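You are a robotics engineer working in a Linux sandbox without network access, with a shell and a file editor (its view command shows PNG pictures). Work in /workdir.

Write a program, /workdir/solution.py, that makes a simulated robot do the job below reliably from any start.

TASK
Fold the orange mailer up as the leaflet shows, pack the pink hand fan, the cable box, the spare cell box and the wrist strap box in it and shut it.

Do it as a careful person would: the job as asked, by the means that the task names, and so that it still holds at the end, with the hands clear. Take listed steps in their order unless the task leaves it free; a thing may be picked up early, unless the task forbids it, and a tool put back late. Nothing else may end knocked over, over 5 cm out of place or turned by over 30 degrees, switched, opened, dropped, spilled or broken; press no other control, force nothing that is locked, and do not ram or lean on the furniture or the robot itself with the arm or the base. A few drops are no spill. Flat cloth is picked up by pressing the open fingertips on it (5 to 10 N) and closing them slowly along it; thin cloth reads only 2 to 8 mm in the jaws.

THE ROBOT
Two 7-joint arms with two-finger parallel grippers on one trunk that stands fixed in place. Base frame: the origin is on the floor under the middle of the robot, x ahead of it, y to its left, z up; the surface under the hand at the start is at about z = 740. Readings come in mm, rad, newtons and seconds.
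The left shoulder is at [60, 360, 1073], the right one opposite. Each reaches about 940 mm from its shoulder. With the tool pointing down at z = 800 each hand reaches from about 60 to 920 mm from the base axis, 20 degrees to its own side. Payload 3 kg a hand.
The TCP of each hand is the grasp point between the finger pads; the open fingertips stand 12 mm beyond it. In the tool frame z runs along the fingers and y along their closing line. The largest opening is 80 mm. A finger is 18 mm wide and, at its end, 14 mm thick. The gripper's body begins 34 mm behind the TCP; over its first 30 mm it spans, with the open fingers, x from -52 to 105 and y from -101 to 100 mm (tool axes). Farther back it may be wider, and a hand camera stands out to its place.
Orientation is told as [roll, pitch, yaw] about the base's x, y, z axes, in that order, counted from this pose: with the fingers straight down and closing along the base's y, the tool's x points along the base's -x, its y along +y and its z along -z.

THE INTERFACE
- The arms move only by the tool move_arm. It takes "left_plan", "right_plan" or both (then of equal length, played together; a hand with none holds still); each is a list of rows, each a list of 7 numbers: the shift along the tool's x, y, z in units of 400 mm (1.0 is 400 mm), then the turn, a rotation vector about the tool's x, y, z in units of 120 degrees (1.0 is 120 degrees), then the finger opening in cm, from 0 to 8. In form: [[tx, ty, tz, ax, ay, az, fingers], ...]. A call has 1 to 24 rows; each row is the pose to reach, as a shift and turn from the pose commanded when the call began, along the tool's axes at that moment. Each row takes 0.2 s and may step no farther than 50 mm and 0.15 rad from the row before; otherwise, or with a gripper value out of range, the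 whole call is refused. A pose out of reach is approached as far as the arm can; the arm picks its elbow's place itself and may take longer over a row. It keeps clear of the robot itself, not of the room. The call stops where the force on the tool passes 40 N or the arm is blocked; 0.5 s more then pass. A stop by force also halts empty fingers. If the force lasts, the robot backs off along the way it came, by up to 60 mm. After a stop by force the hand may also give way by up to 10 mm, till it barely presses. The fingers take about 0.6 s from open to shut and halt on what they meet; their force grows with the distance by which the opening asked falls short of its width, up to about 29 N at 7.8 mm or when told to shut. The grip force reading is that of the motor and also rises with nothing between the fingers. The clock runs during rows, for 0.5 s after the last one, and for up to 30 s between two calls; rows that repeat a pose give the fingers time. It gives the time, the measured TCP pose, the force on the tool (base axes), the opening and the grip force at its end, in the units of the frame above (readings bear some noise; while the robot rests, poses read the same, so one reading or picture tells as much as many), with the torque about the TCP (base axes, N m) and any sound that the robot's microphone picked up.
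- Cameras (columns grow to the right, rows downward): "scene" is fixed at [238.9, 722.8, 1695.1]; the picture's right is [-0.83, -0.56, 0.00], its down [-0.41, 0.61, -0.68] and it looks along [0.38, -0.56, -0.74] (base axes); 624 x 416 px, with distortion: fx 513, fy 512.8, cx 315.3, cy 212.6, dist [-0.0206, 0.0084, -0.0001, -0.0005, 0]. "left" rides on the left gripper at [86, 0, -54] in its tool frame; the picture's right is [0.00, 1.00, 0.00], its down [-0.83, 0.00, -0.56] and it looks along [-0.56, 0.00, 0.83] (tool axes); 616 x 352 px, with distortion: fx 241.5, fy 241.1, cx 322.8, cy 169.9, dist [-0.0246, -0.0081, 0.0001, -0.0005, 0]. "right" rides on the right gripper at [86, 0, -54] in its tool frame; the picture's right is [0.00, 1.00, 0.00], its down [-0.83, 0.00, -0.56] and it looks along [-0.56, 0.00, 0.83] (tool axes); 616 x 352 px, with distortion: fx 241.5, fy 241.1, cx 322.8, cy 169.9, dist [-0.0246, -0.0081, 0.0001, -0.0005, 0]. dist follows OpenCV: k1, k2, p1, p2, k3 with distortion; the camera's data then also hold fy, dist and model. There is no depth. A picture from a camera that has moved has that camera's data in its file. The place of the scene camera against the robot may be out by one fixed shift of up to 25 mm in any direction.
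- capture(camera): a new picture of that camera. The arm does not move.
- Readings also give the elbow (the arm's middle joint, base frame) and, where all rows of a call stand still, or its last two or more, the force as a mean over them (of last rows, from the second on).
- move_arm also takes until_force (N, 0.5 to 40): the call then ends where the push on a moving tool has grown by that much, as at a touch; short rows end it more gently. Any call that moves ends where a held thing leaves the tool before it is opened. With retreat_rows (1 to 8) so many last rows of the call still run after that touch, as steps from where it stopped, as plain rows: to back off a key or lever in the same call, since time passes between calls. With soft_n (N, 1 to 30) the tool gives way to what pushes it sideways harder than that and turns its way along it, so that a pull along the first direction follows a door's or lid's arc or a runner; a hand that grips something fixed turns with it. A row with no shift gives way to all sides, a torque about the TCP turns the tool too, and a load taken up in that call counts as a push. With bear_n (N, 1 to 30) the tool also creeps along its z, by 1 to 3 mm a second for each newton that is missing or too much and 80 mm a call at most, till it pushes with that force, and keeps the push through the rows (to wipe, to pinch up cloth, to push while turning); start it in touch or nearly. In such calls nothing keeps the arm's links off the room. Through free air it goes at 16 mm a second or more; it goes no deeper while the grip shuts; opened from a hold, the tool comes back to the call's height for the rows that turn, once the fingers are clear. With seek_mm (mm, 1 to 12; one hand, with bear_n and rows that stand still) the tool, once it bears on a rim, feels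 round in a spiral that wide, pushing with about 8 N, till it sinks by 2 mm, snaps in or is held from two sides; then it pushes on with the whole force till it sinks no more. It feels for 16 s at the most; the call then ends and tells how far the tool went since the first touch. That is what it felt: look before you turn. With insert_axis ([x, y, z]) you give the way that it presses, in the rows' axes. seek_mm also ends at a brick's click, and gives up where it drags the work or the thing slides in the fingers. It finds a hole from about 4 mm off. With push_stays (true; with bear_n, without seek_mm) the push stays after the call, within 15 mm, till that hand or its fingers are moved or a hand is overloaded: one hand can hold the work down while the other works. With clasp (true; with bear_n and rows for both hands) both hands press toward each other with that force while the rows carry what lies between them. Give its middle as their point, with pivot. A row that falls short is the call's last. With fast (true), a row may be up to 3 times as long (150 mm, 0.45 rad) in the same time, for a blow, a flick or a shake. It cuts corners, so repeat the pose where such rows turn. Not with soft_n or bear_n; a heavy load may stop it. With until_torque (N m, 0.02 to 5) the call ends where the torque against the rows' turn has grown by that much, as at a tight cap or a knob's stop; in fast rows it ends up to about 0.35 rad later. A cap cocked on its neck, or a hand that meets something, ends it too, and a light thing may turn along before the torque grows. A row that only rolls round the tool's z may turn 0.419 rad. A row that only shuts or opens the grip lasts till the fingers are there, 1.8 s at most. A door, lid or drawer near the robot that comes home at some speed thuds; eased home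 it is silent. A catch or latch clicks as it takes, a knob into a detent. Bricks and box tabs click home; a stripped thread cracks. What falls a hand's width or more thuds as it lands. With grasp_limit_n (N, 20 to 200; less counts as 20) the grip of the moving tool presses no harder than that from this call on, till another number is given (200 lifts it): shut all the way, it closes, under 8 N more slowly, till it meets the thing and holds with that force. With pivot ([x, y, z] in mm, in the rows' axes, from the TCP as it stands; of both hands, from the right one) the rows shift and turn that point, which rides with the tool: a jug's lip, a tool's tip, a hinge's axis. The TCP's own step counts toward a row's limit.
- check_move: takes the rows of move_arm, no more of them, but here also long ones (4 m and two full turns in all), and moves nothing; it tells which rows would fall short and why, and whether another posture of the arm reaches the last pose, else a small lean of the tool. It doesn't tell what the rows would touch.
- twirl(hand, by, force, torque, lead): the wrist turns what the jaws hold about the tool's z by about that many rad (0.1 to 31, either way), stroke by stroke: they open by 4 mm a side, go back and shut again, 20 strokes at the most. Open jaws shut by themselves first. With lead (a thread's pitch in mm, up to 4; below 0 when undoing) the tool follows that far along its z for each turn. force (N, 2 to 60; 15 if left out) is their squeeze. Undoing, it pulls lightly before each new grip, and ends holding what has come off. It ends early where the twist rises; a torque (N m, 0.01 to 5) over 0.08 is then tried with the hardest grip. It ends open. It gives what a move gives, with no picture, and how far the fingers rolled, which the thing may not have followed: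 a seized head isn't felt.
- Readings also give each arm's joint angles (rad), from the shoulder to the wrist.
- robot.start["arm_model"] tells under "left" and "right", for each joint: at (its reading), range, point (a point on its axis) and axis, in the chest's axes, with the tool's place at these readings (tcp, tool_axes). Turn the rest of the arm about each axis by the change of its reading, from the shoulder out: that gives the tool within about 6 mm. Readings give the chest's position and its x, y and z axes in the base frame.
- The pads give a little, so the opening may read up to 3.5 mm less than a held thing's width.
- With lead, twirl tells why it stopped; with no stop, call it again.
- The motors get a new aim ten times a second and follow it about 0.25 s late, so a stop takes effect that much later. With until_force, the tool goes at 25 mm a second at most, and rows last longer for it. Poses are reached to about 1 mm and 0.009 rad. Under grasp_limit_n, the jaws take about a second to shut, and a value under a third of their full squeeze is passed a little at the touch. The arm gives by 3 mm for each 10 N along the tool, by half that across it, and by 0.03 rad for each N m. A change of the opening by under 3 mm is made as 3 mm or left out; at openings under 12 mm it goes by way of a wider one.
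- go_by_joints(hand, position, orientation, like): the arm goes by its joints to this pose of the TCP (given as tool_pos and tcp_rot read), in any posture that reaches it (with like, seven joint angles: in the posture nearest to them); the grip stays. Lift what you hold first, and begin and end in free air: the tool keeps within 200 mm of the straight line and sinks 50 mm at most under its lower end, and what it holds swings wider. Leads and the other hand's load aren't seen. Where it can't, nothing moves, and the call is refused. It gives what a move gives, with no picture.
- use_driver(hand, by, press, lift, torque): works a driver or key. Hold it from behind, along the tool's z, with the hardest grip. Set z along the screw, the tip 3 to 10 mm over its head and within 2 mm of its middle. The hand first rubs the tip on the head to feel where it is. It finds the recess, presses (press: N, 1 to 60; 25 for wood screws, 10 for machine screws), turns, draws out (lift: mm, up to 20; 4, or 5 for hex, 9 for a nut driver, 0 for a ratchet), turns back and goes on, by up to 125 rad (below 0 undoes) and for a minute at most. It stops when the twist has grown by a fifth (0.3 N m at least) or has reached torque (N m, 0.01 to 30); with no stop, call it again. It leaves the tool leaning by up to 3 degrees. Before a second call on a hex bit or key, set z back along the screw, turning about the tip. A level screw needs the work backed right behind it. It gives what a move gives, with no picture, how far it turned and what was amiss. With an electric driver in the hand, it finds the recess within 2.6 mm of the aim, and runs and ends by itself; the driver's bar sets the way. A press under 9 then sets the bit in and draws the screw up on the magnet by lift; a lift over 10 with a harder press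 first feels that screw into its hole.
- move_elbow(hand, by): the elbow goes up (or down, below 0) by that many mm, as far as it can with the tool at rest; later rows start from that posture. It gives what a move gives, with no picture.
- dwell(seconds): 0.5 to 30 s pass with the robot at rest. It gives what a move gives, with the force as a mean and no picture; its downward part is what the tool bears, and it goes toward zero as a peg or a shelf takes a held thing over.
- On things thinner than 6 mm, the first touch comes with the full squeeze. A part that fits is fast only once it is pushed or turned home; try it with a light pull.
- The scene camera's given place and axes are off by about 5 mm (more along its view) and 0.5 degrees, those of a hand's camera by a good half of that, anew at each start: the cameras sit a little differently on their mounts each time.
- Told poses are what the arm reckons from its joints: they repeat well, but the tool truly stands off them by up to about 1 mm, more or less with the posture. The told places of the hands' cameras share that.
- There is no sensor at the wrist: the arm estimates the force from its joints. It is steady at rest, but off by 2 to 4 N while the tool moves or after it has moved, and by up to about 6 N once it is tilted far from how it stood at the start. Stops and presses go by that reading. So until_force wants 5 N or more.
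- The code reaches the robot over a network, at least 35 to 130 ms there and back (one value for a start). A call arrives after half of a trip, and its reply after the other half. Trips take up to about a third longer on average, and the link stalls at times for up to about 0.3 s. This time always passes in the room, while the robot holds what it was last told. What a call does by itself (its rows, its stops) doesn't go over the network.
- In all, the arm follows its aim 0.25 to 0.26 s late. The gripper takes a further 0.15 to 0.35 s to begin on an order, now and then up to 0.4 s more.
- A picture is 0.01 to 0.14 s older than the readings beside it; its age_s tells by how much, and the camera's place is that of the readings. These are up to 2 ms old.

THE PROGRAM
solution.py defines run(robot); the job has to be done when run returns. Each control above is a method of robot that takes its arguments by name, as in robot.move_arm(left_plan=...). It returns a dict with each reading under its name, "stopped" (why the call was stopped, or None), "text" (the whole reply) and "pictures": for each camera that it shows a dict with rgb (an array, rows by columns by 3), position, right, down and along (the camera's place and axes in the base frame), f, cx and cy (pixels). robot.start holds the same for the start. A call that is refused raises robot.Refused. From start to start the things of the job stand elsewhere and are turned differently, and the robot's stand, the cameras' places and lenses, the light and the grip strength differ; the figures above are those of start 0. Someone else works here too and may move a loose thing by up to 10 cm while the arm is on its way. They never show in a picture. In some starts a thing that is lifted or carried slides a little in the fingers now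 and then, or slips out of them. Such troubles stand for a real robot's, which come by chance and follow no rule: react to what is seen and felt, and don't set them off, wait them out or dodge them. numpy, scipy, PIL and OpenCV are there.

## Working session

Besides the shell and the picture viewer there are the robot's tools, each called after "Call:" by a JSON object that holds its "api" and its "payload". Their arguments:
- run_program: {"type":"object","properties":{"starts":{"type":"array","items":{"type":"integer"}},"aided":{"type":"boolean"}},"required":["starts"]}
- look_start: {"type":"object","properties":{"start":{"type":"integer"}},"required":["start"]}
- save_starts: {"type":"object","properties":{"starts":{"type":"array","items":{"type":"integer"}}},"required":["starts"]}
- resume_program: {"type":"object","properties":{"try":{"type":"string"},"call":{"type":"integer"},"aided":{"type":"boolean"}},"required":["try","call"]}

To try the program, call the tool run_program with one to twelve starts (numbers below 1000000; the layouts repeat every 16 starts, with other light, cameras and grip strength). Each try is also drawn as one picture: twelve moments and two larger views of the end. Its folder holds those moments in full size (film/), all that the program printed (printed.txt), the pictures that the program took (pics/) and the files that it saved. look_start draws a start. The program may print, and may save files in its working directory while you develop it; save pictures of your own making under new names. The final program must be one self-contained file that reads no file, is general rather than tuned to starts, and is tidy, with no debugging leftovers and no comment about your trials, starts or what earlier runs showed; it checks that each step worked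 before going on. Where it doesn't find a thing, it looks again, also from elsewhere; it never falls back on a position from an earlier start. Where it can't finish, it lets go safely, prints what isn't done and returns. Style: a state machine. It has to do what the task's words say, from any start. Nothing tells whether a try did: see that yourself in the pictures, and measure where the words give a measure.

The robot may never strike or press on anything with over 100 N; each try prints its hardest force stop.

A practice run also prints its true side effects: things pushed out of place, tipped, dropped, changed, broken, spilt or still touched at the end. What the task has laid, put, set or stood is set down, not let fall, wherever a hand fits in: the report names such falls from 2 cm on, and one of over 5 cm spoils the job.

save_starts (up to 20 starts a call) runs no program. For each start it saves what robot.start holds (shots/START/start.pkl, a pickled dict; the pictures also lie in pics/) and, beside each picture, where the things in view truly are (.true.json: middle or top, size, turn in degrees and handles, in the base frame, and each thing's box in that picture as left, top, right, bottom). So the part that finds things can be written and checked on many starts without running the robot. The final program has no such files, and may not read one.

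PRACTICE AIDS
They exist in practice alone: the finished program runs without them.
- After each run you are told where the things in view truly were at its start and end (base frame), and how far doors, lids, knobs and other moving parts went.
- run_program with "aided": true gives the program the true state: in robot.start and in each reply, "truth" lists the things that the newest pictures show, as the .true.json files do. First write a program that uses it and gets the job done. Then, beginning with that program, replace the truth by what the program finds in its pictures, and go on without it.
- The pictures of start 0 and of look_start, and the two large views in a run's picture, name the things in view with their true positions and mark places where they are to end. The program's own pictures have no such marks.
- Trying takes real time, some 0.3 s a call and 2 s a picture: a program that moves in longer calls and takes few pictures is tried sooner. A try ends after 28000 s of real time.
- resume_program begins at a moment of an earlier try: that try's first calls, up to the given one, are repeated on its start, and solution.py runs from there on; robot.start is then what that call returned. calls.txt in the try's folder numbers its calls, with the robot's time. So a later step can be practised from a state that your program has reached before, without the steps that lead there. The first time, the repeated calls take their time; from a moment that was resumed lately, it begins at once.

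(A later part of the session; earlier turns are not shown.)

```bash
cd /workdir; cat dev/motion.py dev/fold.py
```

```text
import re

import numpy as np
from scipy.spatial.transform import Rotation

HANDS = ("left", "right")
TABLE_Z = 740.0
TIP = 12.0                                   # fingertips beyond the TCP
SHOULDER = {"left": np.array([60.0, 360.0]), "right": np.array([60.0, -360.0])}
TOOL_DOWN = np.diag([-1.0, 1.0, -1.0])
UP = np.array([0.0, 0.0, 1.0])


class StepFailed(Exception):
    """A step did not have its effect; the state machine decides what follows."""


def sind(a):
    return np.sin(np.radians(a))


def cosd(a):
    return np.cos(np.radians(a))


def vec(*v):
    return np.array(v, float)


def unit(v):
    return np.asarray(v, float) / np.linalg.norm(v)


def turn(axis, degrees):
    return Rotation.from_rotvec(unit(axis) * np.radians(degrees)).as_matrix()


def wrap(degrees, period=360.0):
    return (degrees + period / 2) % period - period / 2


def sweep(a, b, step):
    """Values from a (left out) to b, no farther apart than step."""
    return np.linspace(a, b, max(1, int(np.ceil(abs(b - a) / step))) + 1)[1:]


class Pose:
    """A TCP pose in the base frame, with the opening of the jaws in mm."""

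    def __init__(self, p, R, gap):
        self.p, self.R, self.gap = np.array(p, float), R, float(gap)

    def moved(self, shift):
        return Pose(self.p + shift, self.R, self.gap)

    def opened(self, gap):
        return Pose(self.p, self.R, gap)

    def at_height(self, z):
        return self.moved(UP * (TABLE_Z + z - self.p[2]))


def spare_reach(hand, pose):
    """How much farther, in mm, the arm could stretch at this pose."""
    wrist = pose.p - 210 * pose.R[:, 2] - np.r_[SHOULDER[hand], 1073.0]
    along = wrist @ pose.R[:, 2]
    return 715 - np.hypot(np.sqrt(wrist @ wrist - along ** 2) - 88, along)


class Frame:
    """A frame on the table top. With side -1 it is mirrored, so that one
    description of a fold serves both halves of the mailer and both hands."""

    def __init__(self, x, y, yaw, side=1):
        self.x, self.y, self.yaw, self.side = x, y, yaw, side
        self.origin = vec(x, y, TABLE_Z)
        self.axes = turn(UP, yaw) @ np.diag([side, 1.0, 1.0])
        self.worker, self.helper = HANDS[::-side]

    def on(self, side):
        return Frame(self.x, self.y, self.yaw, side)

    def point(self, p):
        return self.origin + np.asarray(p, float) @ self.axes.T

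    def direction(self, d):
        return self.axes @ np.asarray(d, float)

    def local(self, p):
        return (np.asarray(p, float) - self.origin) @ self.axes

    def pose(self, p, fingers, camera, gap, across=0.0, along=TIP):
        """The pose whose tool point (0, across, along) lies at p."""
        z = unit(self.direction(fingers))
        x = self.direction(camera)
        x = unit(x - z * (x @ z))
        R = np.column_stack([x, np.cross(z, x), z])
        return Pose(self.point(p) - R @ vec(0, self.side * across, along), R, gap)


class Arms:
    """Absolute moves of both arms on top of the robot's relative rows."""

    def __init__(self, robot):
        self.robot, self.reading = robot, robot.start
        self.aim = {hand: self.pose(hand) for hand in HANDS}
        self.clicks, self.carrying = 0, False

    def pose(self, hand):
        R = Rotation.from_euler("xyz", self.reading[hand + "_tcp_rot"]).as_matrix() @ TOOL_DOWN
        return Pose(self.reading[hand + "_tool_pos"], R, np.clip(self.gap(hand), 0, 80))

    def gap(self, hand):
        return self.reading[hand + "_grip_width"]

    def force(self, hand):
        return np.array(self.reading[hand + "_contact_force"])

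    def go(self, hand, path, **options):
        return self.together({hand: path}, **options)

    def together(self, paths, step=40.0, swing=0.14, **options):
        """Lead hands through their waypoints in step; step and swing bound one row."""
        paths = {h: p if isinstance(p, list) else [p] for h, p in paths.items()}
        rows = {h: [self.aim[h]] for h in paths}
        for i in range(max(map(len, paths.values()))):
            legs = {h: (rows[h][-1], p[min(i, len(p) - 1)]) for h, p in paths.items()}
            turns = {h: Rotation.from_matrix(a.R.T @ b.R).as_rotvec() for h, (a, b) in legs.items()}
            count = max(max(np.linalg.norm(b.p - a.p) / step, np.linalg.norm(turns[h]) / swing)
                        for h, (a, b) in legs.items())
            for t in sweep(0, 1, 1 / max(count, 1)):
                for h, (a, b) in legs.items():
                    R = a.R @ Rotation.from_rotvec(turns[h] * t).as_matrix()
                    rows[h].append(Pose(a.p + (b.p - a.p) * t, R, b.gap))
        for first in range(1, max(map(len, rows.values())), 24):
            aims = dict(self.aim)
            stop = self._play({h: r[first:first + 24] for h, r in rows.items()}, options)
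            if stop and "held thing" in stop and not self.carrying:
                done = first + int(re.search(r"row (\d+)", stop).group(1))
                rest = {h: rows[h][min(done, len(rows[h]) - 1):] if h in rows else aims[h] for h in HANDS}
                return self.together(rest, step, swing, **options)
            if stop:
                raise StepFailed(stop)

    def _play(self, rows, options):
        plans = {}
        for hand, poses in rows.items():
            a = self.aim[hand]
            plans[hand + "_plan"] = [
                np.r_[a.R.T @ (b.p - a.p) / 400,
                      Rotation.from_matrix(a.R.T @ b.R).as_rotvec() / np.radians(120),
                      b.gap / 10].tolist() for b in poses]
        self._take(self.robot.move_arm(**plans, **options))
        self.aim.update({hand: poses[-1] for hand, poses in rows.items()})
        if self.reading["stopped"]:
            self._settle(HANDS)
            return self.reading["stopped"]
        short = re.findall(r"(left|right) hand out of reach\D*(\d+)", self.reading["text"])
        if short:
            self.aim.update({hand: poses[int(short[0][1]) - 1] for hand, poses in rows.items()})
            self._settle([hand for hand, _ in short])
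            return "a pose was out of reach"

    def _take(self, reading):
        self.reading = reading
        self.clicks += sum(line.count("click") for line in re.findall(r"heard:.*", reading["text"]))

    def _settle(self, hands):
        for hand in hands:
            self.aim[hand] = self.pose(hand).opened(self.aim[hand].gap)

    def jaws(self, hand, gap):
        self.go(hand, self.aim[hand].opened(gap))

    def release(self, hand, gap=30):
        """Open, and twist a little so that no card clings to a pad."""
        free = self.aim[hand].opened(gap)
        twisted = Pose(free.p, free.R @ turn(UP, 10), gap)
        self.go(hand, free)
        self.go(hand, [twisted, twisted, free])

    def wait(self, seconds):
        while seconds >= 0.5:
            self._take(self.robot.dwell(seconds=min(seconds, 30)))
            seconds -= 30

    def press(self, hand, touch, depth):
        """Ease down on a level surface met at the pose touch, and aim depth mm into it."""
        inward = np.r_[unit(SHOULDER[hand] - touch.p[:2]), 0]
        self.go(hand, touch.moved(UP * 6), step=14)
        self.go(hand, [touch.moved(UP * 2), touch, touch.moved((0.37 * inward - UP) * depth)], step=2)
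from motion import *
DOWN = vec(0, 0, -1)
CARD = 3.0


class Rake:
    """Both fingers side by side, swinging a panel about its crease with their flanks."""

    def __init__(self, frame, crease, inward, length, camera=-1, gap=50):
        self.frame, self.crease, self.inward = frame, vec(*crease, 0), vec(*inward, 0)
        self.length, self.camera, self.gap = length, camera, gap

    def pose(self, u, z, lean=0.0, skew=0.0, roll=0.0):
        """The leading edge of the tips lies u inside the crease and z over the table."""
        Q = turn(UP, skew) @ turn(self.inward, -roll) @ turn(np.cross(self.inward, UP), lean)
        ahead = Q @ self.inward
        return self.frame.pose(self.crease + self.inward * u + UP * z - 9 * ahead, Q @ DOWN, self.camera * ahead, self.gap)

    def at(self, angle, lean, depth, push=0.0):
        """The pose that holds the panel at this angle, the tips depth mm past its free edge."""
        out, inner = vec(-cosd(angle), sind(angle)), vec(sind(angle), cosd(angle))
        edge = vec(0, CARD / 2) + out * self.length - inner * CARD / 2
        slope = min(lean, 90 - angle)
        return self.pose(*(edge + depth * vec(sind(slope), -cosd(slope)) + push * vec(cosd(lean), sind(lean))), lean)


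def walk_under(arms, hand, rake, push, lean=14):
    """Get the fingertips lower than the cut edge of a flat panel: one finger lifts the
    edge a little by friction, the other steps in beside it. Returns the shift felt."""
    inward, u = rake.frame.direction(rake.inward), -rake.length
    skew, roll = np.degrees(vec(4.0, 7.0) / (rake.gap + 28))
    arms.go(hand, rake.pose(u - 10, 6, 0, skew), step=25)
    idle = arms.force(hand)
    arms.go(hand, [rake.pose(u - 10, z, 0, skew) for z in (2, -2)], step=1.2)
    level = arms.pose(hand).p[2] + 0.4
    z = floor = level - TABLE_Z - TIP
    arms.go(hand, [rake.pose(u - 10, z, 0, skew), rake.pose(u - 1, z, 0, skew)], step=2.5)
    u -= 1
    for _ in range(7):
        lack = push + (arms.force(hand) - idle) @ inward
        z -= arms.pose(hand).p[2] - level
        if lack < 1.0:
            break
        u += min(3.0, lack / 2.2)
        arms.go(hand, rake.pose(u, z, 0, skew), step=1.5)
    else:
        raise StepFailed("the fingers found no edge to push on")
    felt = (arms.pose(hand).p - rake.pose(-rake.length - 1.3, 0).p) @ inward
    arms.go(hand, [rake.pose(u, z + 3.5, 0, skew, roll), rake.pose(u + 2, z + 3.5, 0, 0, roll),
                   rake.pose(u + 0.5, z + 3.5, 0, -skew, roll), rake.pose(u + 3, z + 7.5, 0.85 * lean, -skew),
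                   rake.pose(u + 4.5, z + 7.5, lean)], step=2)
    if (idle - arms.force(hand)) @ inward < 0.4 * push:
        raise StepFailed("the edge slipped off the fingers")
    return inward * felt + UP * floor
```

```bash
cd /workdir; cat dev/steps.py; cat dev/dbg.py; cat dev/l; cat dev/util.py; cat dev/exp_full.py
```

```text
from dbg import *
from fold import *
def ready(F,X=300,z=170,g=0): return F.pose((X,-20,z),DOWN,(0,-1,0),g)
def front(spy,arms,F):
    hold=F.pose((-15,42,3+9*sind(32)),(0,-sind(32),-cosd(32)),(0,-1,0),80)
    K=Rake(F,(5,-69),(0,1),75); h='right'
    arms.together({'left':hold.moved(UP*40),'right':K.pose(-85,40,skew=3)})
    arms.press('left',hold,12)
    off=walk_under(arms,h,K,13,8)
    def at(a): return K.at(a,np.interp(a,[10,40,80,140],[8,18,30,40]),np.interp(a,[10,40],[5,13]),np.interp(a,[10,30],[6,3])).moved(off)
    arms.go(h,[at(a) for a in sweep(10,40,4)]+[at(a) for a in sweep(40,148,8)])
    arms.wait(12)
    arms.go(h,[at(a) for a in sweep(148,70,10)])
    spy.tag='handle';F=spy.frame()
    def grip(F,g): return F.pose((25,-69,36),DOWN,(1,0,0),g)
    arms.together({'left':[hold.moved(UP*100),ready(F.on(-1))],'right':[at(70).moved(UP*60),grip(F,50).moved(UP*70)]})
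    arms.go(h,grip(F,50),step=20); arms.jaws(h,0)
    G=Frame(400,0,-105)
    arms.go(h,grip(G,0),step=12,swing=0.06)
    spy.capture(camera='scene');F=spy.frame()
    pin=F.pose((-200,0,3),DOWN,(-1,0,0),80)
    arms.go('left',pin.moved(UP*50)); arms.press('left',pin,6)
    arms.release(h)
    arms.together({h:arms.aim[h].at_height(120),'left':pin.moved(UP*100)})
def tuck(spy,arms,F,G):
    h='right'
    hold=F.pose((-20,192,3+9*sind(22)),(0,sind(22),-cosd(22)),(0,-1,0),80)
    K=Rake(F,(20,278.7),(0,-1),66,camera=-1)
    arms.together({h:[F.pose((120,300,120),DOWN,(1,0,0),50),K.pose(-76,40)],'left':[arms.aim['left'],hold.moved(UP*80)]})
    arms.press('left',hold,12)
    spy.tag='tuck'
    off=walk_under(arms,h,K,13,8)
    def at(a): return K.at(a,np.interp(a,[11,40,80,120],[8,14,25,32]),np.interp(a,[11,40],[5,12]),np.interp(a,[11,30],[6,3])).moved(off)
    arms.go(h,[at(a) for a in sweep(11,40,4)]+[at(a) for a in sweep(40,122,8)])
    arms.wait(3)
    arms.go(h,[at(a) for a in sweep(122,55,8)])
    spy.capture(camera='scene')
    F=spy.frame()
    def grip(F,chi,psi,g,X=-15):
        e=vec(0,cosd(psi),sind(psi))
        return F.pose(vec(X,69+209.4*cosd(chi),1.5+209.4*sind(chi))+27*e,-e,(1,0,0),g)
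    arms.together({h:[at(55).moved(UP*60),grip(F,0,80,50).moved(UP*70)],'left':[hold.moved(UP*100),F.pose((-300,0,150),DOWN,(-1,0,0),80)]})
    arms.go(h,grip(F,0,80,50),step=20); arms.jaws(h,0)
    arms.go(h,[grip(F,0,95,0),grip(G,0,95,0)],step=12,swing=0.06)
    spy.capture(camera='scene');F=spy.frame()
    hold=F.pose((-181,0,3+9*sind(21)),(sind(21),0,-cosd(21)),(-1,0,0),60)
    arms.go('left',hold.moved(UP*50)); arms.press('left',hold,11)
    spy.tag='back'
    def sw(c): return grip(G,c,np.interp(c,[0,60,128],[95,120,86]),0)
    arms.go(h,[sw(a) for a in sweep(0,128,5)])
    spy.capture(camera='scene')
    arms.wait(3)
    arms.go(h,[grip(G,c,np.interp(c,[68,100,128],[70,98,86]),0) for c in sweep(128,68,5)])
    arms.release(h,50)
    a=arms.aim[h]
    def push(r,th,gap,lean): return F.pose((45,69+r*cosd(th)+1.5*sind(th),1.5+r*sind(th)-1.5*cosd(th)),(0,-sind(lean),-cosd(lean)),(1,0,0),gap,across=14+gap/2)
    arms.go(h,[F.pose((0,69+295*cosd(63),295*sind(63)),DOWN,(1,0,0),50),push(305,57.5,0,0),push(270,55,0,0)])
    spy.capture(camera='scene')
    arms.go(h,[push(np.interp(t,[60,110],[258,250]),t,np.interp(t,[70,120],[0,80]),np.interp(t,[60,125],[0,16])) for t in sweep(55,125,6)])
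    arms.go(h,[push(r,125,80,16) for r in sweep(250,66,20)])
    arms.go(h,[push(66,t,80,np.interp(t,[125,150],[16,8])) for t in sweep(125,151,3)])
    spy.capture(camera='scene')
    arms.wait(12)
    arms.go(h,[push(66,t,80,np.interp(t,[125,150],[16,8])) for t in sweep(151,125,5)]+[push(r,125,80,16) for r in sweep(66,250,25)]+[push(250,t,80,np.interp(t,[90,125],[0,16])) for t in sweep(125,78,6)])
    a=arms.aim[h]
    arms.together({'right':[a.moved(UP*60),ready(F,250,330),ready(F)],'left':[arms.aim['left'].moved(UP*40+F.direction((-30,0,0))),ready(F.on(-1))]})
def clamp(F,X,g=0): return F.pose((X,-69,76.5-46*cosd(6)+21*sind(6)),(sind(6),0,-cosd(6)),(-1,0,0),g)
def ear_pose(F,s,e,back=0):
    w=np.clip(e,0 if s>0 else 35,90); lean=np.interp(e,[0,20,45],[27,22,10])*(s>0); gap=np.interp(e,[40,90],[80 if s>0 else 36,20])
    u=lambda a: vec(cosd(a),-s*sind(a),0)
    n=lambda a: vec(sind(a),s*cosd(a),0)
    corner=np.interp(e,[0,35,90,125],[47 if s>0 else 54,47,46,53])
    Q=turn((0,1,0),np.interp(e,[80,120],[0,10]))
    P=vec(110,s*71,42)+corner*u(e)+(1.5+back)*n(e)+9*u(w)-gap/2*Q@n(w)
    return F.pose(P,Q@(-u(w)*sind(lean)-UP*cosd(lean)),s*u(w),gap)
def ears(spy,arms,F):
    w,h=F.worker,F.helper
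    for s in (1,-1):
        spy.tag='ear'
        a=ear_pose(F,s,0,20 if s>0 else 16)
        arms.go(w,[a.moved(F.direction((40,0,60))),a.moved(F.direction((40,0,0))),a] if s>0 else [a.moved(UP*45),a],step=30)
        arms.go(w,[ear_pose(F,s,e) for e in sweep(-5,138,8)])
        arms.wait(5)
        arms.go(w,[ear_pose(F,s,e) for e in sweep(138,70,10)])
        arms.go(w,arms.aim[w].moved(UP*45))
        spy.capture(camera=w)
    arms.go(w,[F.pose((230,-60,110),DOWN,(0,-1,0),0),ready(F)])
def take_clamp(arms,F):
    h=F.helper; hold=clamp(F,-80)
    arms.go(h,[hold.moved(UP*70).opened(40),hold.moved(UP*12).opened(40)],step=25); arms.jaws(h,14)
    arms.go(h,[hold.moved(UP*5).opened(14),hold.moved(UP*1).opened(14)],step=3); arms.jaws(h,0)
    arms.go(h,hold.moved(9*(0.37*np.r_[unit(SHOULDER[h]-hold.p[:2]),0]-UP)),step=2)
def side(spy,arms,F):
    w,h=F.worker,F.helper; S='R' if F.side>0 else 'L'
    K=Rake(F,(113.2,0),(-1,0),155,camera=-1)
    arms.go(w,K.pose(-165,40))
    spy.tag='side'
    off=walk_under(arms,w,K,6,10)
    def at(a): return K.at(a,np.interp(a,[4,15,30],[10,24,30]),np.interp(a,[4,20],[5,16]),4).moved(off)
    arms.go(w,[at(a) for a in sweep(4,24,2.5)]+[at(a) for a in sweep(24,58,5)]); arms.wait(2)
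    def hand(X,z,gap,roll=0,pitch=5,Y=0):
        "inner lower corner of the outer finger at X,z"
        Q=turn((1,0,0),pitch)@turn((0,1,0),roll)
        return F.pose(vec(X,Y,z)-Q@vec(gap/2,0,0),Q@DOWN,Q@vec(0,-1,0),gap)
    def edge(c): return 113.2+151*cosd(c),1.5+151*sind(c)
    arms.go(w,[at(a) for a in sweep(58,15,8)]+[K.pose(-175,40)])
    spy.capture(camera='scene')
    arms.go(w,[K.pose(-175,100),hand(285,100,80,14,0),hand(285,35,80,14,0)])
    def push(c): return hand(edge(c)[0]-np.interp(c,[20,80],[5,2]),edge(c)[1]-22,np.interp(c,[30,70],[80,45]),np.interp(c,[20,80],[14,10]),np.interp(c,[20,80],[0,5]))
    for c0,c1 in ((20,50),(50,75),(75,95)): arms.go(w,[push(c) for c in sweep(c0,c1,5)])
    def face(d,l):
        g=90+d; return 113.2-6.6*sind(d/2)+l*cosd(g)+1.5*sind(g),76.7+6.6*cosd(d/2)+l*sind(g)-1.5*cosd(g)
    for d0,d1 in ((15,50),(50,70),(70,88)): arms.go(w,[hand(*face(d,44),34,10) for d in sweep(d0,d1,8)])
    X,z=face(88,44)
    arms.go(w,hand(X,z,0,10))
    def pinch(X,z,B,roll): return hand(B,z-(B-X)*np.tan(np.radians(roll)),(B-X)/cosd(roll),roll)
    arms.go(w,[pinch(X+3,z+16,X+3,10)]+[pinch(np.interp(B,[X+3,134],[X+3,57]),z+16,B,10) for B in sweep(X+3,134,12)])
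    spy.capture(camera='scene')
    def roll(d):
        X,z=face(d,min(np.interp(d,[80,130],[52,62]),41/max(sind(d-90),0.1)))
        return pinch(X,z,np.interp(d,[78,95,110],[134,130,115.5]),np.interp(d,[100,135],[10,0]))
    for d0,d1 in ((76,136),(136,156)): arms.go(w,[roll(d) for d in sweep(d0,d1,4 if d1<140 else 2.5)])
    def rock(z,gap): arms.go(w,[hand(114.5,z+0.38*(p-5),8.8,0,p).opened(gap) for p in (10,0,5)],swing=0.045)
    arms.go(w,hand(115,38,18),step=3)
    for k in range(4):
        rock(39,8.8)
        if arms.gap(w)<10.5: break
    c=arms.clicks
    arms.go(w,hand(114.5,26.5,8.8),step=1.5)
    for k in range(6):
        rock(26.5,8.8)
        if arms.clicks>c: break
    arms.jaws(w,14); arms.go(w,hand(114.5,25,8.8).opened(14),step=1); arms.wait(0.5)
    spy.capture(camera=w)
    arms.go(w,hand(114.7,40,7.5).opened(36),step=5)
    arms.release(w,36)
    arms.go(w,[arms.aim[w].moved(UP*70),ready(F)]); drop_clamp(arms,F)
def drop_clamp(arms,F):
    h=F.helper
    arms.go(h,arms.aim[h].opened(30)); arms.go(h,clamp(F,-80).moved(UP*4).opened(30)); arms.release(h)
    arms.go(h,[arms.aim[h].moved(UP*70),F.pose((-230,-80,110),DOWN,(-1,-1,0),0),ready(F.on(-F.side))])
def look(spy): spy.capture(camera='scene'); return spy.frame()
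def item(spy,name):
    t=spy.T[name]; return Frame(*t['centre'][:2],t['yaw'])
def pack_fan(spy,arms,F,G):
    h='left'; spy.tag='fan'
    g=G.pose((-15,4,31),DOWN,(-1,0,0),60)
    arms.go(h,g.at_height(130)); arms.go(h,g,step=15); arms.jaws(h,0); arms.carrying=True
    def at(Y,z,pitch=8,gap=0):
        Q=turn((1,0,0),12)@turn((0,1,0),pitch)
        return F.pose((-15,Y,z),Q@DOWN,Q@vec(-1,0,0),gap)
    arms.go(h,[g.opened(0).at_height(150),at(-60,140).moved(F.direction((-250,0,0))),at(-40,135),at(-23,130)],step=25)
    for z in (90,65,55,48): arms.go(h,at(-22,z),step=5)
    arms.carrying=False
    arms.jaws(h,26); arms.wait(0.5)
    arms.go(h,[at(-22,70,8,26)],step=5)
    arms.go(h,[at(-30,100,8,26),at(-60,130,8,26),ready(F.on(-1)).moved(F.direction((0,-40,0))),ready(F.on(-1))])
    h='right'
    F=look(spy)
    P=lambda Y,z: F.pose((-15,Y,z),DOWN,(0,-1,0),50)
    arms.go(h,[P(-52,120)]); spy.capture(camera=h); print('fan',F.local(spy.T['pink hand fan']['centre']),spy.T['pink hand fan']['yaw'],spy.T['pink hand fan']['tilt'])
    arms.go(h,[P(-52,36)],step=10); arms.go(h,P(12,36),step=6); arms.go(h,[P(0,36),P(-10,130)],step=20)
    spy.capture(camera=h); print('fan',F.local(spy.T['pink hand fan']['centre']),spy.T['pink hand fan']['yaw'],spy.T['pink hand fan']['tilt'])
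def pack_box(spy,arms,F,G,X,Y,roll,g,w):
    h='right'; spy.tag='box'
    c=-1 if abs(wrap(G.yaw-20))<=90 else 1
    p=G.pose((0,0,g),DOWN,(c,0,0),70)
    arms.go(h,[ready(F).moved(F.direction((30,-40,-40))),F.pose((330,F.local(p.p)[1],115),DOWN,(0,-1,0),70),p.at_height(120)]); arms.go(h,p,step=15); arms.jaws(h,w-3); arms.carrying=True
    def at(z,gap=w-3): return F.pose((X,Y,z),(-sind(roll),0,-cosd(roll)),(0,-1,0),gap)
    z=4+g*cosd(roll)+w/2*abs(sind(roll))
    arms.go(h,[p.opened(w-3).at_height(130),F.pose((330,F.local(p.p)[1],115),DOWN,(0,-1,0),w-3),F.pose((330,-40,115),DOWN,(0,-1,0),w-3),at(110)],step=25)
    arms.go(h,at(z+25),step=12); arms.go(h,at(z),step=4); arms.carrying=False
    arms.jaws(h,w+7); arms.go(h,at(z,w+7).moved(-25*at(0).R[:,2]),step=6); arms.go(h,at(120,w+7),step=20)
    spy.capture(camera=h)
def pack(spy,arms):
    F=look(spy)
    pack_fan(spy,arms,F,item(spy,'pink hand fan'))
    for n,a in (('spare cell box',(-66,-21,21.5,8,24)),('cable box',(-13,-24,11,8,36)),('wrist strap box',(47,-29,-16,7,34))):
        pack_box(spy,arms,spy.frame(),item(spy,n),*a)
    F=spy.frame()
    arms.go('right',F.pose((0,-10,140),DOWN,(0,-1,0),80)); spy.capture(camera='right')
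    for n in ('pink hand fan','spare cell box','cable box','wrist strap box'): print(n,F.local(spy.T[n]['centre']).round(),spy.T[n]['yaw'],spy.T[n]['tilt'])
    arms.go('right',ready(F))

def wing(spy,arms,F):
    w,h=F.worker,F.helper; spy.tag='wing'
    hold=F.pose((-2,-81,76.5-46),DOWN,(0,-1,0),80)
    def at(a,back=0):
        X,Y=102.3+48*cosd(a)+1.5*sind(a),69-48*sind(a)+1.5*cosd(a)+back+np.interp(a,[80,100],[14,0])
        gap=max(0,73-Y)
        return F.pose((X,Y+gap/2,157),(-sind(78),0,-cosd(78)),(0,0,-1),gap)
    out=F.direction((1,0,0))
    arms.together({h:[ready(F.on(-F.side)).moved(F.direction((0,-70,-50))),hold.moved(UP*75+F.direction((0,-6,0))),hold.moved(UP*15+F.direction((0,-3,0)))],w:[F.pose((280,0,170),DOWN,(1,0,0),0),at(0,18).moved(out*50),at(0,18)]})
    arms.press(h,hold,10)
    for a0,a1 in ((-5,45),(45,90),(90,146)): arms.go(w,[at(a) for a in sweep(a0,a1,7)])
    spy.capture(camera='scene'); arms.wait(10)
    arms.go(w,[at(a) for a in sweep(146,100,10)]+[at(100).moved(out*100)])
    arms.together({w:[F.pose((280,0,170),DOWN,(1,0,0),0),ready(F)],h:[hold.moved(UP*75+F.direction((0,-6,0))),ready(F.on(-F.side)).moved(F.direction((0,-70,-50)))]})
def shut(spy,arms,F):
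    w,h=F.worker,F.helper; spy.tag='shut'
    hold=F.pose((-110+9*cosd(45)*-1+12.7,0,78.2+9*sind(45)),(sind(45),0,-cosd(45)),(-1,0,0),80)
    def press(a,down):
        lam=np.interp(a,[4,20,90,120],[0,4,4,0]); lean=np.interp(a,[60,90,122],[0,12,34])
        T=(0,69-134.7*sind(lam)-66.5*sind(lam+a),76.5+134.7*cosd(lam)+66.5*cosd(lam+a)-down)
        return F.pose(T,(0,sind(lean),-cosd(lean)),(1,0,0),80,across=np.interp(a,[4,40],[25,34]),along=-34)
    def down(a): return np.interp(a,[4,20,60],[3,6,1])
    arms.together({h:[hold.moved(UP*40+F.direction((-60,0,0))),hold.moved(UP*25)],w:[F.pose((280,60,310),DOWN,(1,0,0),80),press(4,-70)]})
    arms.press(h,hold,11)
    arms.go(w,press(4,-4),step=12)
    for a0,a1,st in ((3,20,2),(20,60,4),(60,122,6)): arms.go(w,[press(a,down(a)) for a in sweep(a0,a1,st)])
    spy.capture(camera='scene'); arms.wait(5)
    def vee(al,d):
        return F.pose((0,69-134.7*cosd(al)+(d*cosd(al)+1.5)/sind(al)-40,76.5+134.7*sind(al)-d),DOWN,(1,0,0),80)
    arms.go(w,[press(a,0) for a in sweep(122,62,10)])
    spy.capture(camera='scene'); spy.tag='vee'
    for a0,a1 in ((92,76),(76,60),(60,36)): arms.go(w,[vee(a,15) for a in sweep(a0,a1,3)]); spy.capture(camera=w)
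    arms.go(w,[vee(36,d) for d in sweep(15,43,3)]); spy.capture(camera=w)
    for al,d in ((31,41),(27,36),(22,29)): arms.go(w,vee(al,d),step=2); spy.capture(camera=w)
    def top(Y,z,g): return F.pose((0,Y,z),DOWN,(1,0,0),g)
    arms.go(w,[top(-45,104,80),top(-45,82,80)],step=3); spy.capture(camera=w)
    arms.go(w,[top(-45,120,80),top(-45,120,0)]); spy.capture(camera='scene')
    arms.go(w,top(-45,90,0),step=6); arms.go(w,top(-45,73,0),step=2); arms.wait(3)
    arms.together({w:[top(-45,140,0),ready(F)],h:[hold.moved(UP*40+F.direction((-30,0,0))),ready(F.on(-1))]})
    arms.wait(3); spy.capture(camera='scene')
import numpy as np
from motion import *
import shape
SH={'left ':'L','right ':'R','outer wall':'out','inner wall':'in','wall top':'top','front ear':'fe','back ear':'be','front wall':'F','back wall':'B','lid wing':'w','tuck flap':'tuck','orange mailer ':''}
def short(n):
    for a,b in SH.items(): n=n.replace(a,b)
    return n
LIM=[[-2.86,2.86],[-1.73,1.73],[-2.86,2.86],[0.105,3.037],[-2.86,2.86],[-0.576,3.124],[-3.648,2.077]]
STD=('clock','left_','right_','chest','left joints allow','right joints allow')
class Spy:
    """wraps robot: logs each call to log.txt, keeps truth"""
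    def __init__(s,robot):
        s.r=robot; s.start=robot.start; s.T={}; s.A={}; s.n=0; s.f=open('log.txt','w'); s.tag=''; s.M=None; s.lastM=''; s.warn=''; s.quiet=False; s.last=robot.start; s.note(robot.start,'start',HANDS)
    def note(s,r,name,hands):
        ch=[]
        for t in r.get('truth') or []:
            s.T[t['name']]=t
            if 'now' in t:
                k=short(t['name'])
                if abs(t['now']-s.A.get(k,0))>0.9: ch.append(f"{k}={t['now']:.0f}"); s.A[k]=t['now']
        o=f"{s.n} {s.tag} "; s.tag=''
        m=s.T.get('orange mailer')
        if m: s.M=Frame(*m['centre'][:2],m['yaw'])
        if name=='capture':
            if ch: print(o+'cap '+' '.join(ch),file=s.f,flush=True)
            return
        M=s.M or Frame(0,0,0)
        for h in hands:
            o+=f"{h[0]}{np.round(M.local(r[h+'_tool_pos']),1).tolist()}F{np.round(r[h+'_contact_force']@M.axes).astype(int).tolist()}g{r[h+'_grip_width']:.0f} "
        if m:
            ms=f"M{[int(v) for v in m['centre']]}{m['yaw']:.0f}t{m['tilt']} ".replace('742]','741]')
            if ms!=s.lastM: o+=ms; s.lastM=ms
        o+=' '.join(sorted(ch))+s.warn; s.warn=''
        for h in hands:
            for i,q in enumerate(r[h+'_joint angles']):
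                lo,hi=LIM[i]
                if min(q-lo,hi-q)<0.12: o+=f' {h[0]}J{i+1}={q:.2f}'
        o+=' '.join(' !'+l[:150] for l in r['text'].split('\n') if l and not l.startswith(STD))
        print(o.replace(', ',','),file=s.f,flush=True)
    def __getattr__(s,name):
        def call(**kw):
            if name=='move_arm': s.clear(kw)
            r=getattr(s.r,name)(**kw); s.n+=1
            if 'left_tool_pos' in r: s.last=r
            if name!='check_move': s.note(r,name,[h for h in HANDS if h+'_plan' in kw or kw.get('hand')==h] or HANDS)
            return r
        return call
    def frame(s):
        m=s.T['orange mailer']; return Frame(*m['centre'][:2],m['yaw'])
    def clear(s,kw):
        n=len(kw.get('left_plan') or kw.get('right_plan')); best=(1e9,''); low=(1e9,''); sp=1e9
        for i in sorted(set(list(range(0,n,2))+[n-1])):
            P={}
            for h in HANDS:
                R=Rotation.from_euler('xyz',s.last[h+'_tcp_rot']).as_matrix()@TOOL_DOWN; p=np.array(s.last[h+'_tool_pos']); g=s.last[h+'_grip_width']
                if h+'_plan' in kw:
                    w=np.array(kw[h+'_plan'][i]); p=p+R@w[:3]*400; R=R@Rotation.from_rotvec(w[3:6]*np.radians(120)).as_matrix(); g=w[6]*10
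                    low=min(low,shape.lowest(Pose(p,R,g))); sp=min(sp,spare_reach(h,Pose(p,R,g)))
                P[h]=Pose(p,R,g)
            best=min(best,shape.between(P['left'],P['right']))
        if best[0]<15: s.warn+=f' HH{best[0]:.0f}:{best[1]}'
        if low[0]<12: s.warn+=f' LOW{low[0]:.0f}:{low[1]}'
        if sp<25: s.warn+=f' REACH{sp:.0f}'
import pickle,os
class DArms(Arms):
    """keeps the aims per call so that a try can be resumed at any moment"""
    def __init__(s,spy,tr=None,call=0):
        super().__init__(spy); s.base=call; s.hist={}
        f=f'/workdir/runs/{tr}/aims.pkl'
        if tr and os.path.exists(f):
            s.hist={k:v for k,v in pickle.load(open(f,'rb')).items() if k<=call}
            if s.hist: s.aim={h:Pose(*v) for h,v in s.hist[max(s.hist)].items()}
    def _play(s,rows,options):
        r=super()._play(rows,options)
        s.hist[s.base+s.robot.n]={h:(a.p,a.R,a.gap) for h,a in s.aim.items()}
        pickle.dump(s.hist,open('aims.pkl','wb'))
        return r
#!/bin/bash
# show the log of the last run
cd /workdir; d=$(ls -d runs/*|tail -1); echo $d; tail -n ${1:-200} $d/log.txt
import json,pickle,numpy as np,cv2
def truth(i):
    T={}
    for c in ['scene','left','right']:
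        for t in json.load(open(f'/workdir/shots/{i}/pics/000_{c}.true.json'))['things']: T[t['name']]=t
    return T
def start(i): return pickle.load(open(f'/workdir/shots/{i}/start.pkl','rb'))
def project(p,P):
    P=np.asarray(P,float)-np.asarray(p['position'])
    z=P@np.asarray(p['along']); x=P@np.asarray(p['right'])/z; y=P@np.asarray(p['down'])/z
    k1,k2,p1,p2,k3=p['dist']; r2=x*x+y*y
    bad=(z<=1)|(r2>3.2)
    s=1+k1*r2+k2*r2*r2+k3*r2**3
    xd=x*s+2*p1*x*y+p2*(r2+2*x*x); yd=y*s+p1*(r2+2*y*y)+2*p2*x*y
    u=p['f']*xd+p['cx']; v=p['fy']*yd+p['cy']
    return np.stack([np.where(bad,-1e4,u),np.where(bad,-1e4,v)],-1)
def ortho(p,org,ex,ey,xr,yr,res=1.0):
    xs=np.arange(xr[0],xr[1],res); ys=np.arange(yr[1],yr[0],-res)
    X,Y=np.meshgrid(xs,ys)
    P=np.asarray(org)+X[...,None]*np.asarray(ex)+Y[...,None]*np.asarray(ey)
    uv=project(p,P).astype(np.float32)
    return cv2.remap(np.ascontiguousarray(p['rgb'][...,::-1]),uv[...,0],uv[...,1],cv2.INTER_CUBIC)
def loadpic(path):
    p=json.load(open(path.replace('.png','.json'))); p['rgb']=cv2.imread(path)[...,::-1].copy(); 
    for k in ('position','right','down','along','dist'): p[k]=np.array(p[k],float)
    return p
import sys
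sys.path.insert(0,'/workdir/dev')
from steps import *
def run(robot):
    spy=Spy(robot); arms=Arms(spy)
    try:
        front(spy,arms,look(spy))
        tuck(spy,arms,look(spy),Frame(505,10,-90))
        ears(spy,arms,look(spy))
        ears(spy,arms,look(spy).on(-1))
        side(spy,arms,look(spy),True)
        look(spy)
    except StepFailed as e: print(e)
```

```bash
cd /workdir; dev/l 50; ls runs/051_start1 runs/051_start1/pics | head -60; cat dev/shape.py; cat dev/mont.py
```

```text
runs/051_start1
38  r[-10.3,-23.0,29.6]F[0,0,8]g35 
39  r[-10.5,-23.1,29.6]F[-2,1,1]g43 
40  r[-5.6,-23.3,51.1]F[-1,1,0]g43 
41  r[-10.2,-23.4,131.6]F[-1,0,0]g43 
42  cap Rfe=90
43 box r[249.2,307.9,121.1]F[0,0,0]g70 
44  r[215.1,307.7,119.5]F[-1,0,0]g70  rJ1=2.75
45  r[215.6,307.4,18.3]F[-1,1,0]g70  rJ1=2.80
46  r[215.6,307.5,18.5]F[-1,0,0]g33  rJ1=2.80
47  r[330.6,10.4,126.9]F[0,0,1]g33 
48  r[44.7,-29.0,121.2]F[-1,1,1]g33 
49  r[44.1,-28.9,51.5]F[-1,1,1]g33  rJ1=2.82
50  r[44.7,-28.9,26.5]F[-1,0,0]g33  rJ1=2.82
51  r[44.8,-28.9,26.5]F[-1,0,1]g41  rJ1=2.82
52  r[37.1,-28.4,50.8]F[0,1,0]g41  rJ1=2.81
53  r[44.8,-28.8,131.2]F[-1,0,0]g41 
55  r[0.5,-9.3,151.7]F[-1,0,0]g80 
57  r[301.2,-19.9,182.3]F[-1,0,1]g0 
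59 wing l[-163.8,102.8,158.8]F[0,0,1]g0 r[2.5,-83.9,56.5]F[-1,0,0]g80 
60  r[2.8,-80.6,48.1]F[-1,0,2]g80 
61  r[2.7,-81.9,42.1]F[0,1,26]g80 
62  l[-152.0,61.8,159.5]F[-3,2,-1]g23 M[503,10,743]-90t1 B=91 Lw=26 lid=6
63  l[-117.8,51.0,158.9]F[-3,3,-1]g44 M[503,10,744]-90t2 Lw=89 lid=5
64  l[-76.2,57.1,159.7]F[-1,0,2]g32 M[503,10,741]-90t0 B=90 Lw=144 lid=-2
66  l[-76.2,56.6,160.2]F[-1,1,1]g32 r[2.8,-82.4,41.9]F[0,1,26]g80 
67  l[-208.2,46.7,159.7]F[1,1,1]g51 Lw=82
68  l[-301.4,-20.2,181.4]F[0,0,-1]g0 r[301.2,-89.3,132.0]F[-1,0,-1]g0 
70 wing l[-2.0,-83.7,57.6]F[0,-1,1]g80 r[162.7,103.4,158.8]F[0,0,-1]g0 
71  l[-2.1,-80.9,48.3]F[0,-2,1]g80 
72  l[-2.5,-80.4,41.9]F[2,1,21]g80 
73  r[151.4,62.2,159.4]F[3,1,-1]g23 M[503,10,741]-90t1 B=91 Rw=30
74  r[117.3,50.9,158.6]F[3,2,-1]g45 M[503,10,743]-90t2 F=91 Rw=90 lid=6
75  r[76.1,57.3,159.3]F[2,1,0]g32 M[503,10,741]-90t0 F=90 Rw=144 lid=-2 HH14:pilot/body
77  l[-2.5,-80.9,42.0]F[1,0,23]g80 r[75.6,57.3,159.5]F[1,1,0]g32 
78  r[207.4,47.5,159.6]F[-2,0,-1]g53 B=90 Rw=86 HH15:pilot/body
79  l[-299.9,-90.7,130.9]F[0,-1,0]g0 r[300.1,-19.1,181.7]F[-2,0,0]g0 
80  cap lid=-0
81 shut l[-114.7,-0.2,118.4]F[-2,0,3]g80 r[-1.6,89.7,312.7]F[-2,0,1]g79 M[503,9,741]-90t0 Lw=105 lid=1 rJ1=2.82
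82  l[-113.8,-0.2,98.7]F[-1,-1,2]g80 
83  l[-114.5,-0.2,92.6]F[6,7,33]g80 Lw=102
84  r[-0.2,89.4,247.0]F[-1,0,0]g79 Lw=101 rJ1=2.81
85  r[-0.3,62.0,233.2]F[2,1,5]g79 lid=-2 tuck=39 rJ1=2.76
86  r[-0.5,33.7,206.0]F[1,-1,4]g79 lid=0 tuck=66 rJ1=2.74
87  r[-1.3,56.4,171.7]F[4,-10,15]g79 B=85 lid=4 tuck=114 rJ1=2.77
89  l[-115.0,-0.6,92.5]F[4,6,30]g80 r[-1.5,56.9,171.8]F[3,-10,15]g79  rJ1=2.77
90  r[-0.6,33.9,204.6]F[0,1,0]g79 B=88 Lw=99 lid=2 tuck=67
92 vee r[0.2,2.2,204.1]F[-1,3,2]g80 B=90 Lw=104 lid=13 tuck=65
94  r[-0.6,-26.4,191.4]F[-1,3,2]g80 Lw=108 lid=28
96  r[-0.7,-57.1,162.7]F[9,-5,27]g81 B=89 Lw=100 Rw=88 lid=49 tuck=52
98  r[-0.4,-52.4,163.7]F[2,-3,10]g80 M[502,10,741]-90t0 B=88 Lw=92 tuck=57 !stops so far: 1,the hardest at 50 N  !stopped in row 4 (right hand): the force on the tool passed its limit at 50 N (the readings are from after the stop); the commanded pose is now the me
runs/051_start1:
aims.pkl
calls.txt
film
film.png
log.txt
pics
printed.txt
solution.py

runs/051_start1/pics:
243_scene.json
243_scene.png
244_scene.json
244_scene.png
259_scene.json
259_scene.png
261_right.json
261_right.png
265_right.json
265_right.png
277_right.json
277_right.png
288_right.json
288_right.png
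301_right.json
301_right.png
303_right.json
303_right.png
305_scene.json
305_scene.png
312_scene.json
312_scene.png
316_scene.json
316_scene.png
323_scene.json
323_scene.png
327_scene.json
327_scene.png
335_scene.json
335_scene.png
338_scene.json
338_scene.png
340_right.json
340_right.png
342_right.json
342_right.png
344_right.json
344_right.png
import numpy as np, itertools
# tool-frame boxes (lo,hi)
def parts(gap):
    g=gap/2
    return {'f+':((-9,g,-10),(9,g+16,12)),'f-':((-9,-g-16,-10),(9,-g,12)),'F+':((-10,g,-34),(10,g+26,-10)),'F-':((-10,-g-26,-34),(10,-g,-10)),
     'body':((-22,-101,-60),(22,101,-34)),'Body':((-31,-101,-105),(31,101,-60)),'block':((-52,-18,-85),(-30,18,-45)),'cam':((75,-16,-77),(105,16,-47)),'stalk':((30,-8,-85),(75,8,-60)),
     'wrist':((-48,-48,-290),(48,48,-105)),'pilot':((-28,-100,-155),(28,100,-125))}
def pts(lo,hi):
    ax=[np.linspace(a,b,max(2,int((b-a)/14)+2)) for a,b in zip(lo,hi)]
    P=np.array(list(itertools.product(*ax))); on=((P==lo)|(P==hi)).sum(1)
    return P[on>=2]
_c={}
def cloud(gap):
    gap=int(round(gap/5)*5)
    if gap not in _c:
        L=[(n,pts(np.array(a,float),np.array(b,float))) for n,(a,b) in parts(gap).items()]
        _c[gap]=(np.vstack([p for _,p in L]),np.concatenate([[n]*len(p) for n,p in L]))
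    return _c[gap]
def sdf(P,lo,hi):
    d=np.maximum(np.asarray(lo)-P,P-np.asarray(hi))
    return np.linalg.norm(np.maximum(d,0),axis=-1)+np.minimum(d.max(-1),0)
def between(a,b):
    best=(1e9,'')
    if np.linalg.norm(a.p-b.p)>450: return best
    for u,v,f in ((a,b,0),(b,a,1)):
        P,N=cloud(u.gap); Q=(P@u.R.T+u.p-v.p)@v.R
        for n,(lo,hi) in parts(v.gap).items():
            d=sdf(Q,lo,hi); i=d.argmin()
            if d[i]<best[0]: best=(d[i],f"{n}/{N[i]}" if f else f"{N[i]}/{n}")
    return best
def lowest(a):
    P,N=cloud(a.gap); z=(P@a.R.T+a.p)[:,2]-740; z[np.char.startswith(N,'f')|np.char.startswith(N,'F')]=1e3
    return z.min(),N[z.argmin()]
import sys,cv2,glob,numpy as np
# usage: mont.py cols scale files...
cols=int(sys.argv[1]); sc=float(sys.argv[2]); fs=sys.argv[3:]
ims=[]
for f in fs:
    im=cv2.imread(f); im=cv2.resize(im,None,fx=sc,fy=sc,interpolation=cv2.INTER_CUBIC if sc>1 else cv2.INTER_AREA)
    cv2.putText(im,f.split('/')[-1][:-4],(3,14),0,0.5,(0,255,255),1); ims.append(im)
H=max(i.shape[0] for i in ims); W=max(i.shape[1] for i in ims)
rows=(len(ims)+cols-1)//cols
M=np.zeros((rows*H,cols*W,3),np.uint8)
for k,im in enumerate(ims): M[k//cols*H:k//cols*H+im.shape[0],k%cols*W:k%cols*W+im.shape[1]]=im
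cv2.imwrite('/workdir/v/m.png',M)
```

View /workdir/start0/pics/000_scene.png

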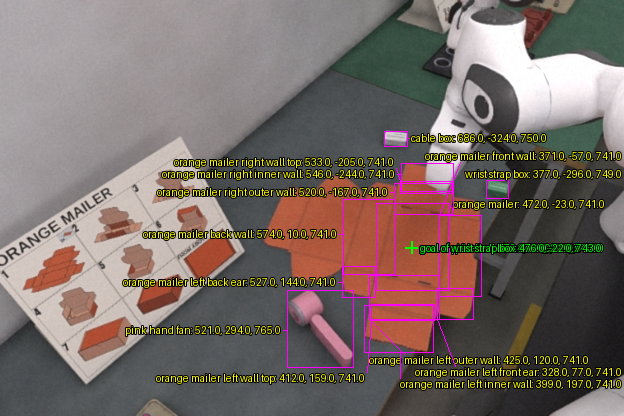

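```bash
cd /workdir; python dev/mont.py 2 1.2 runs/051_start1/pics/{327_scene,335_scene,338_scene,340_right,342_right,344_right}.png; ls runs/051_start1/film
```

```text
00_418s.png
01_418s.png
02_441s.png
03_445s.png
04_470s.png
05_523s.png
06_532s.png
07_565s.png
08_581s.png
09_599s.png
10_625s.png
11_633s.png
```

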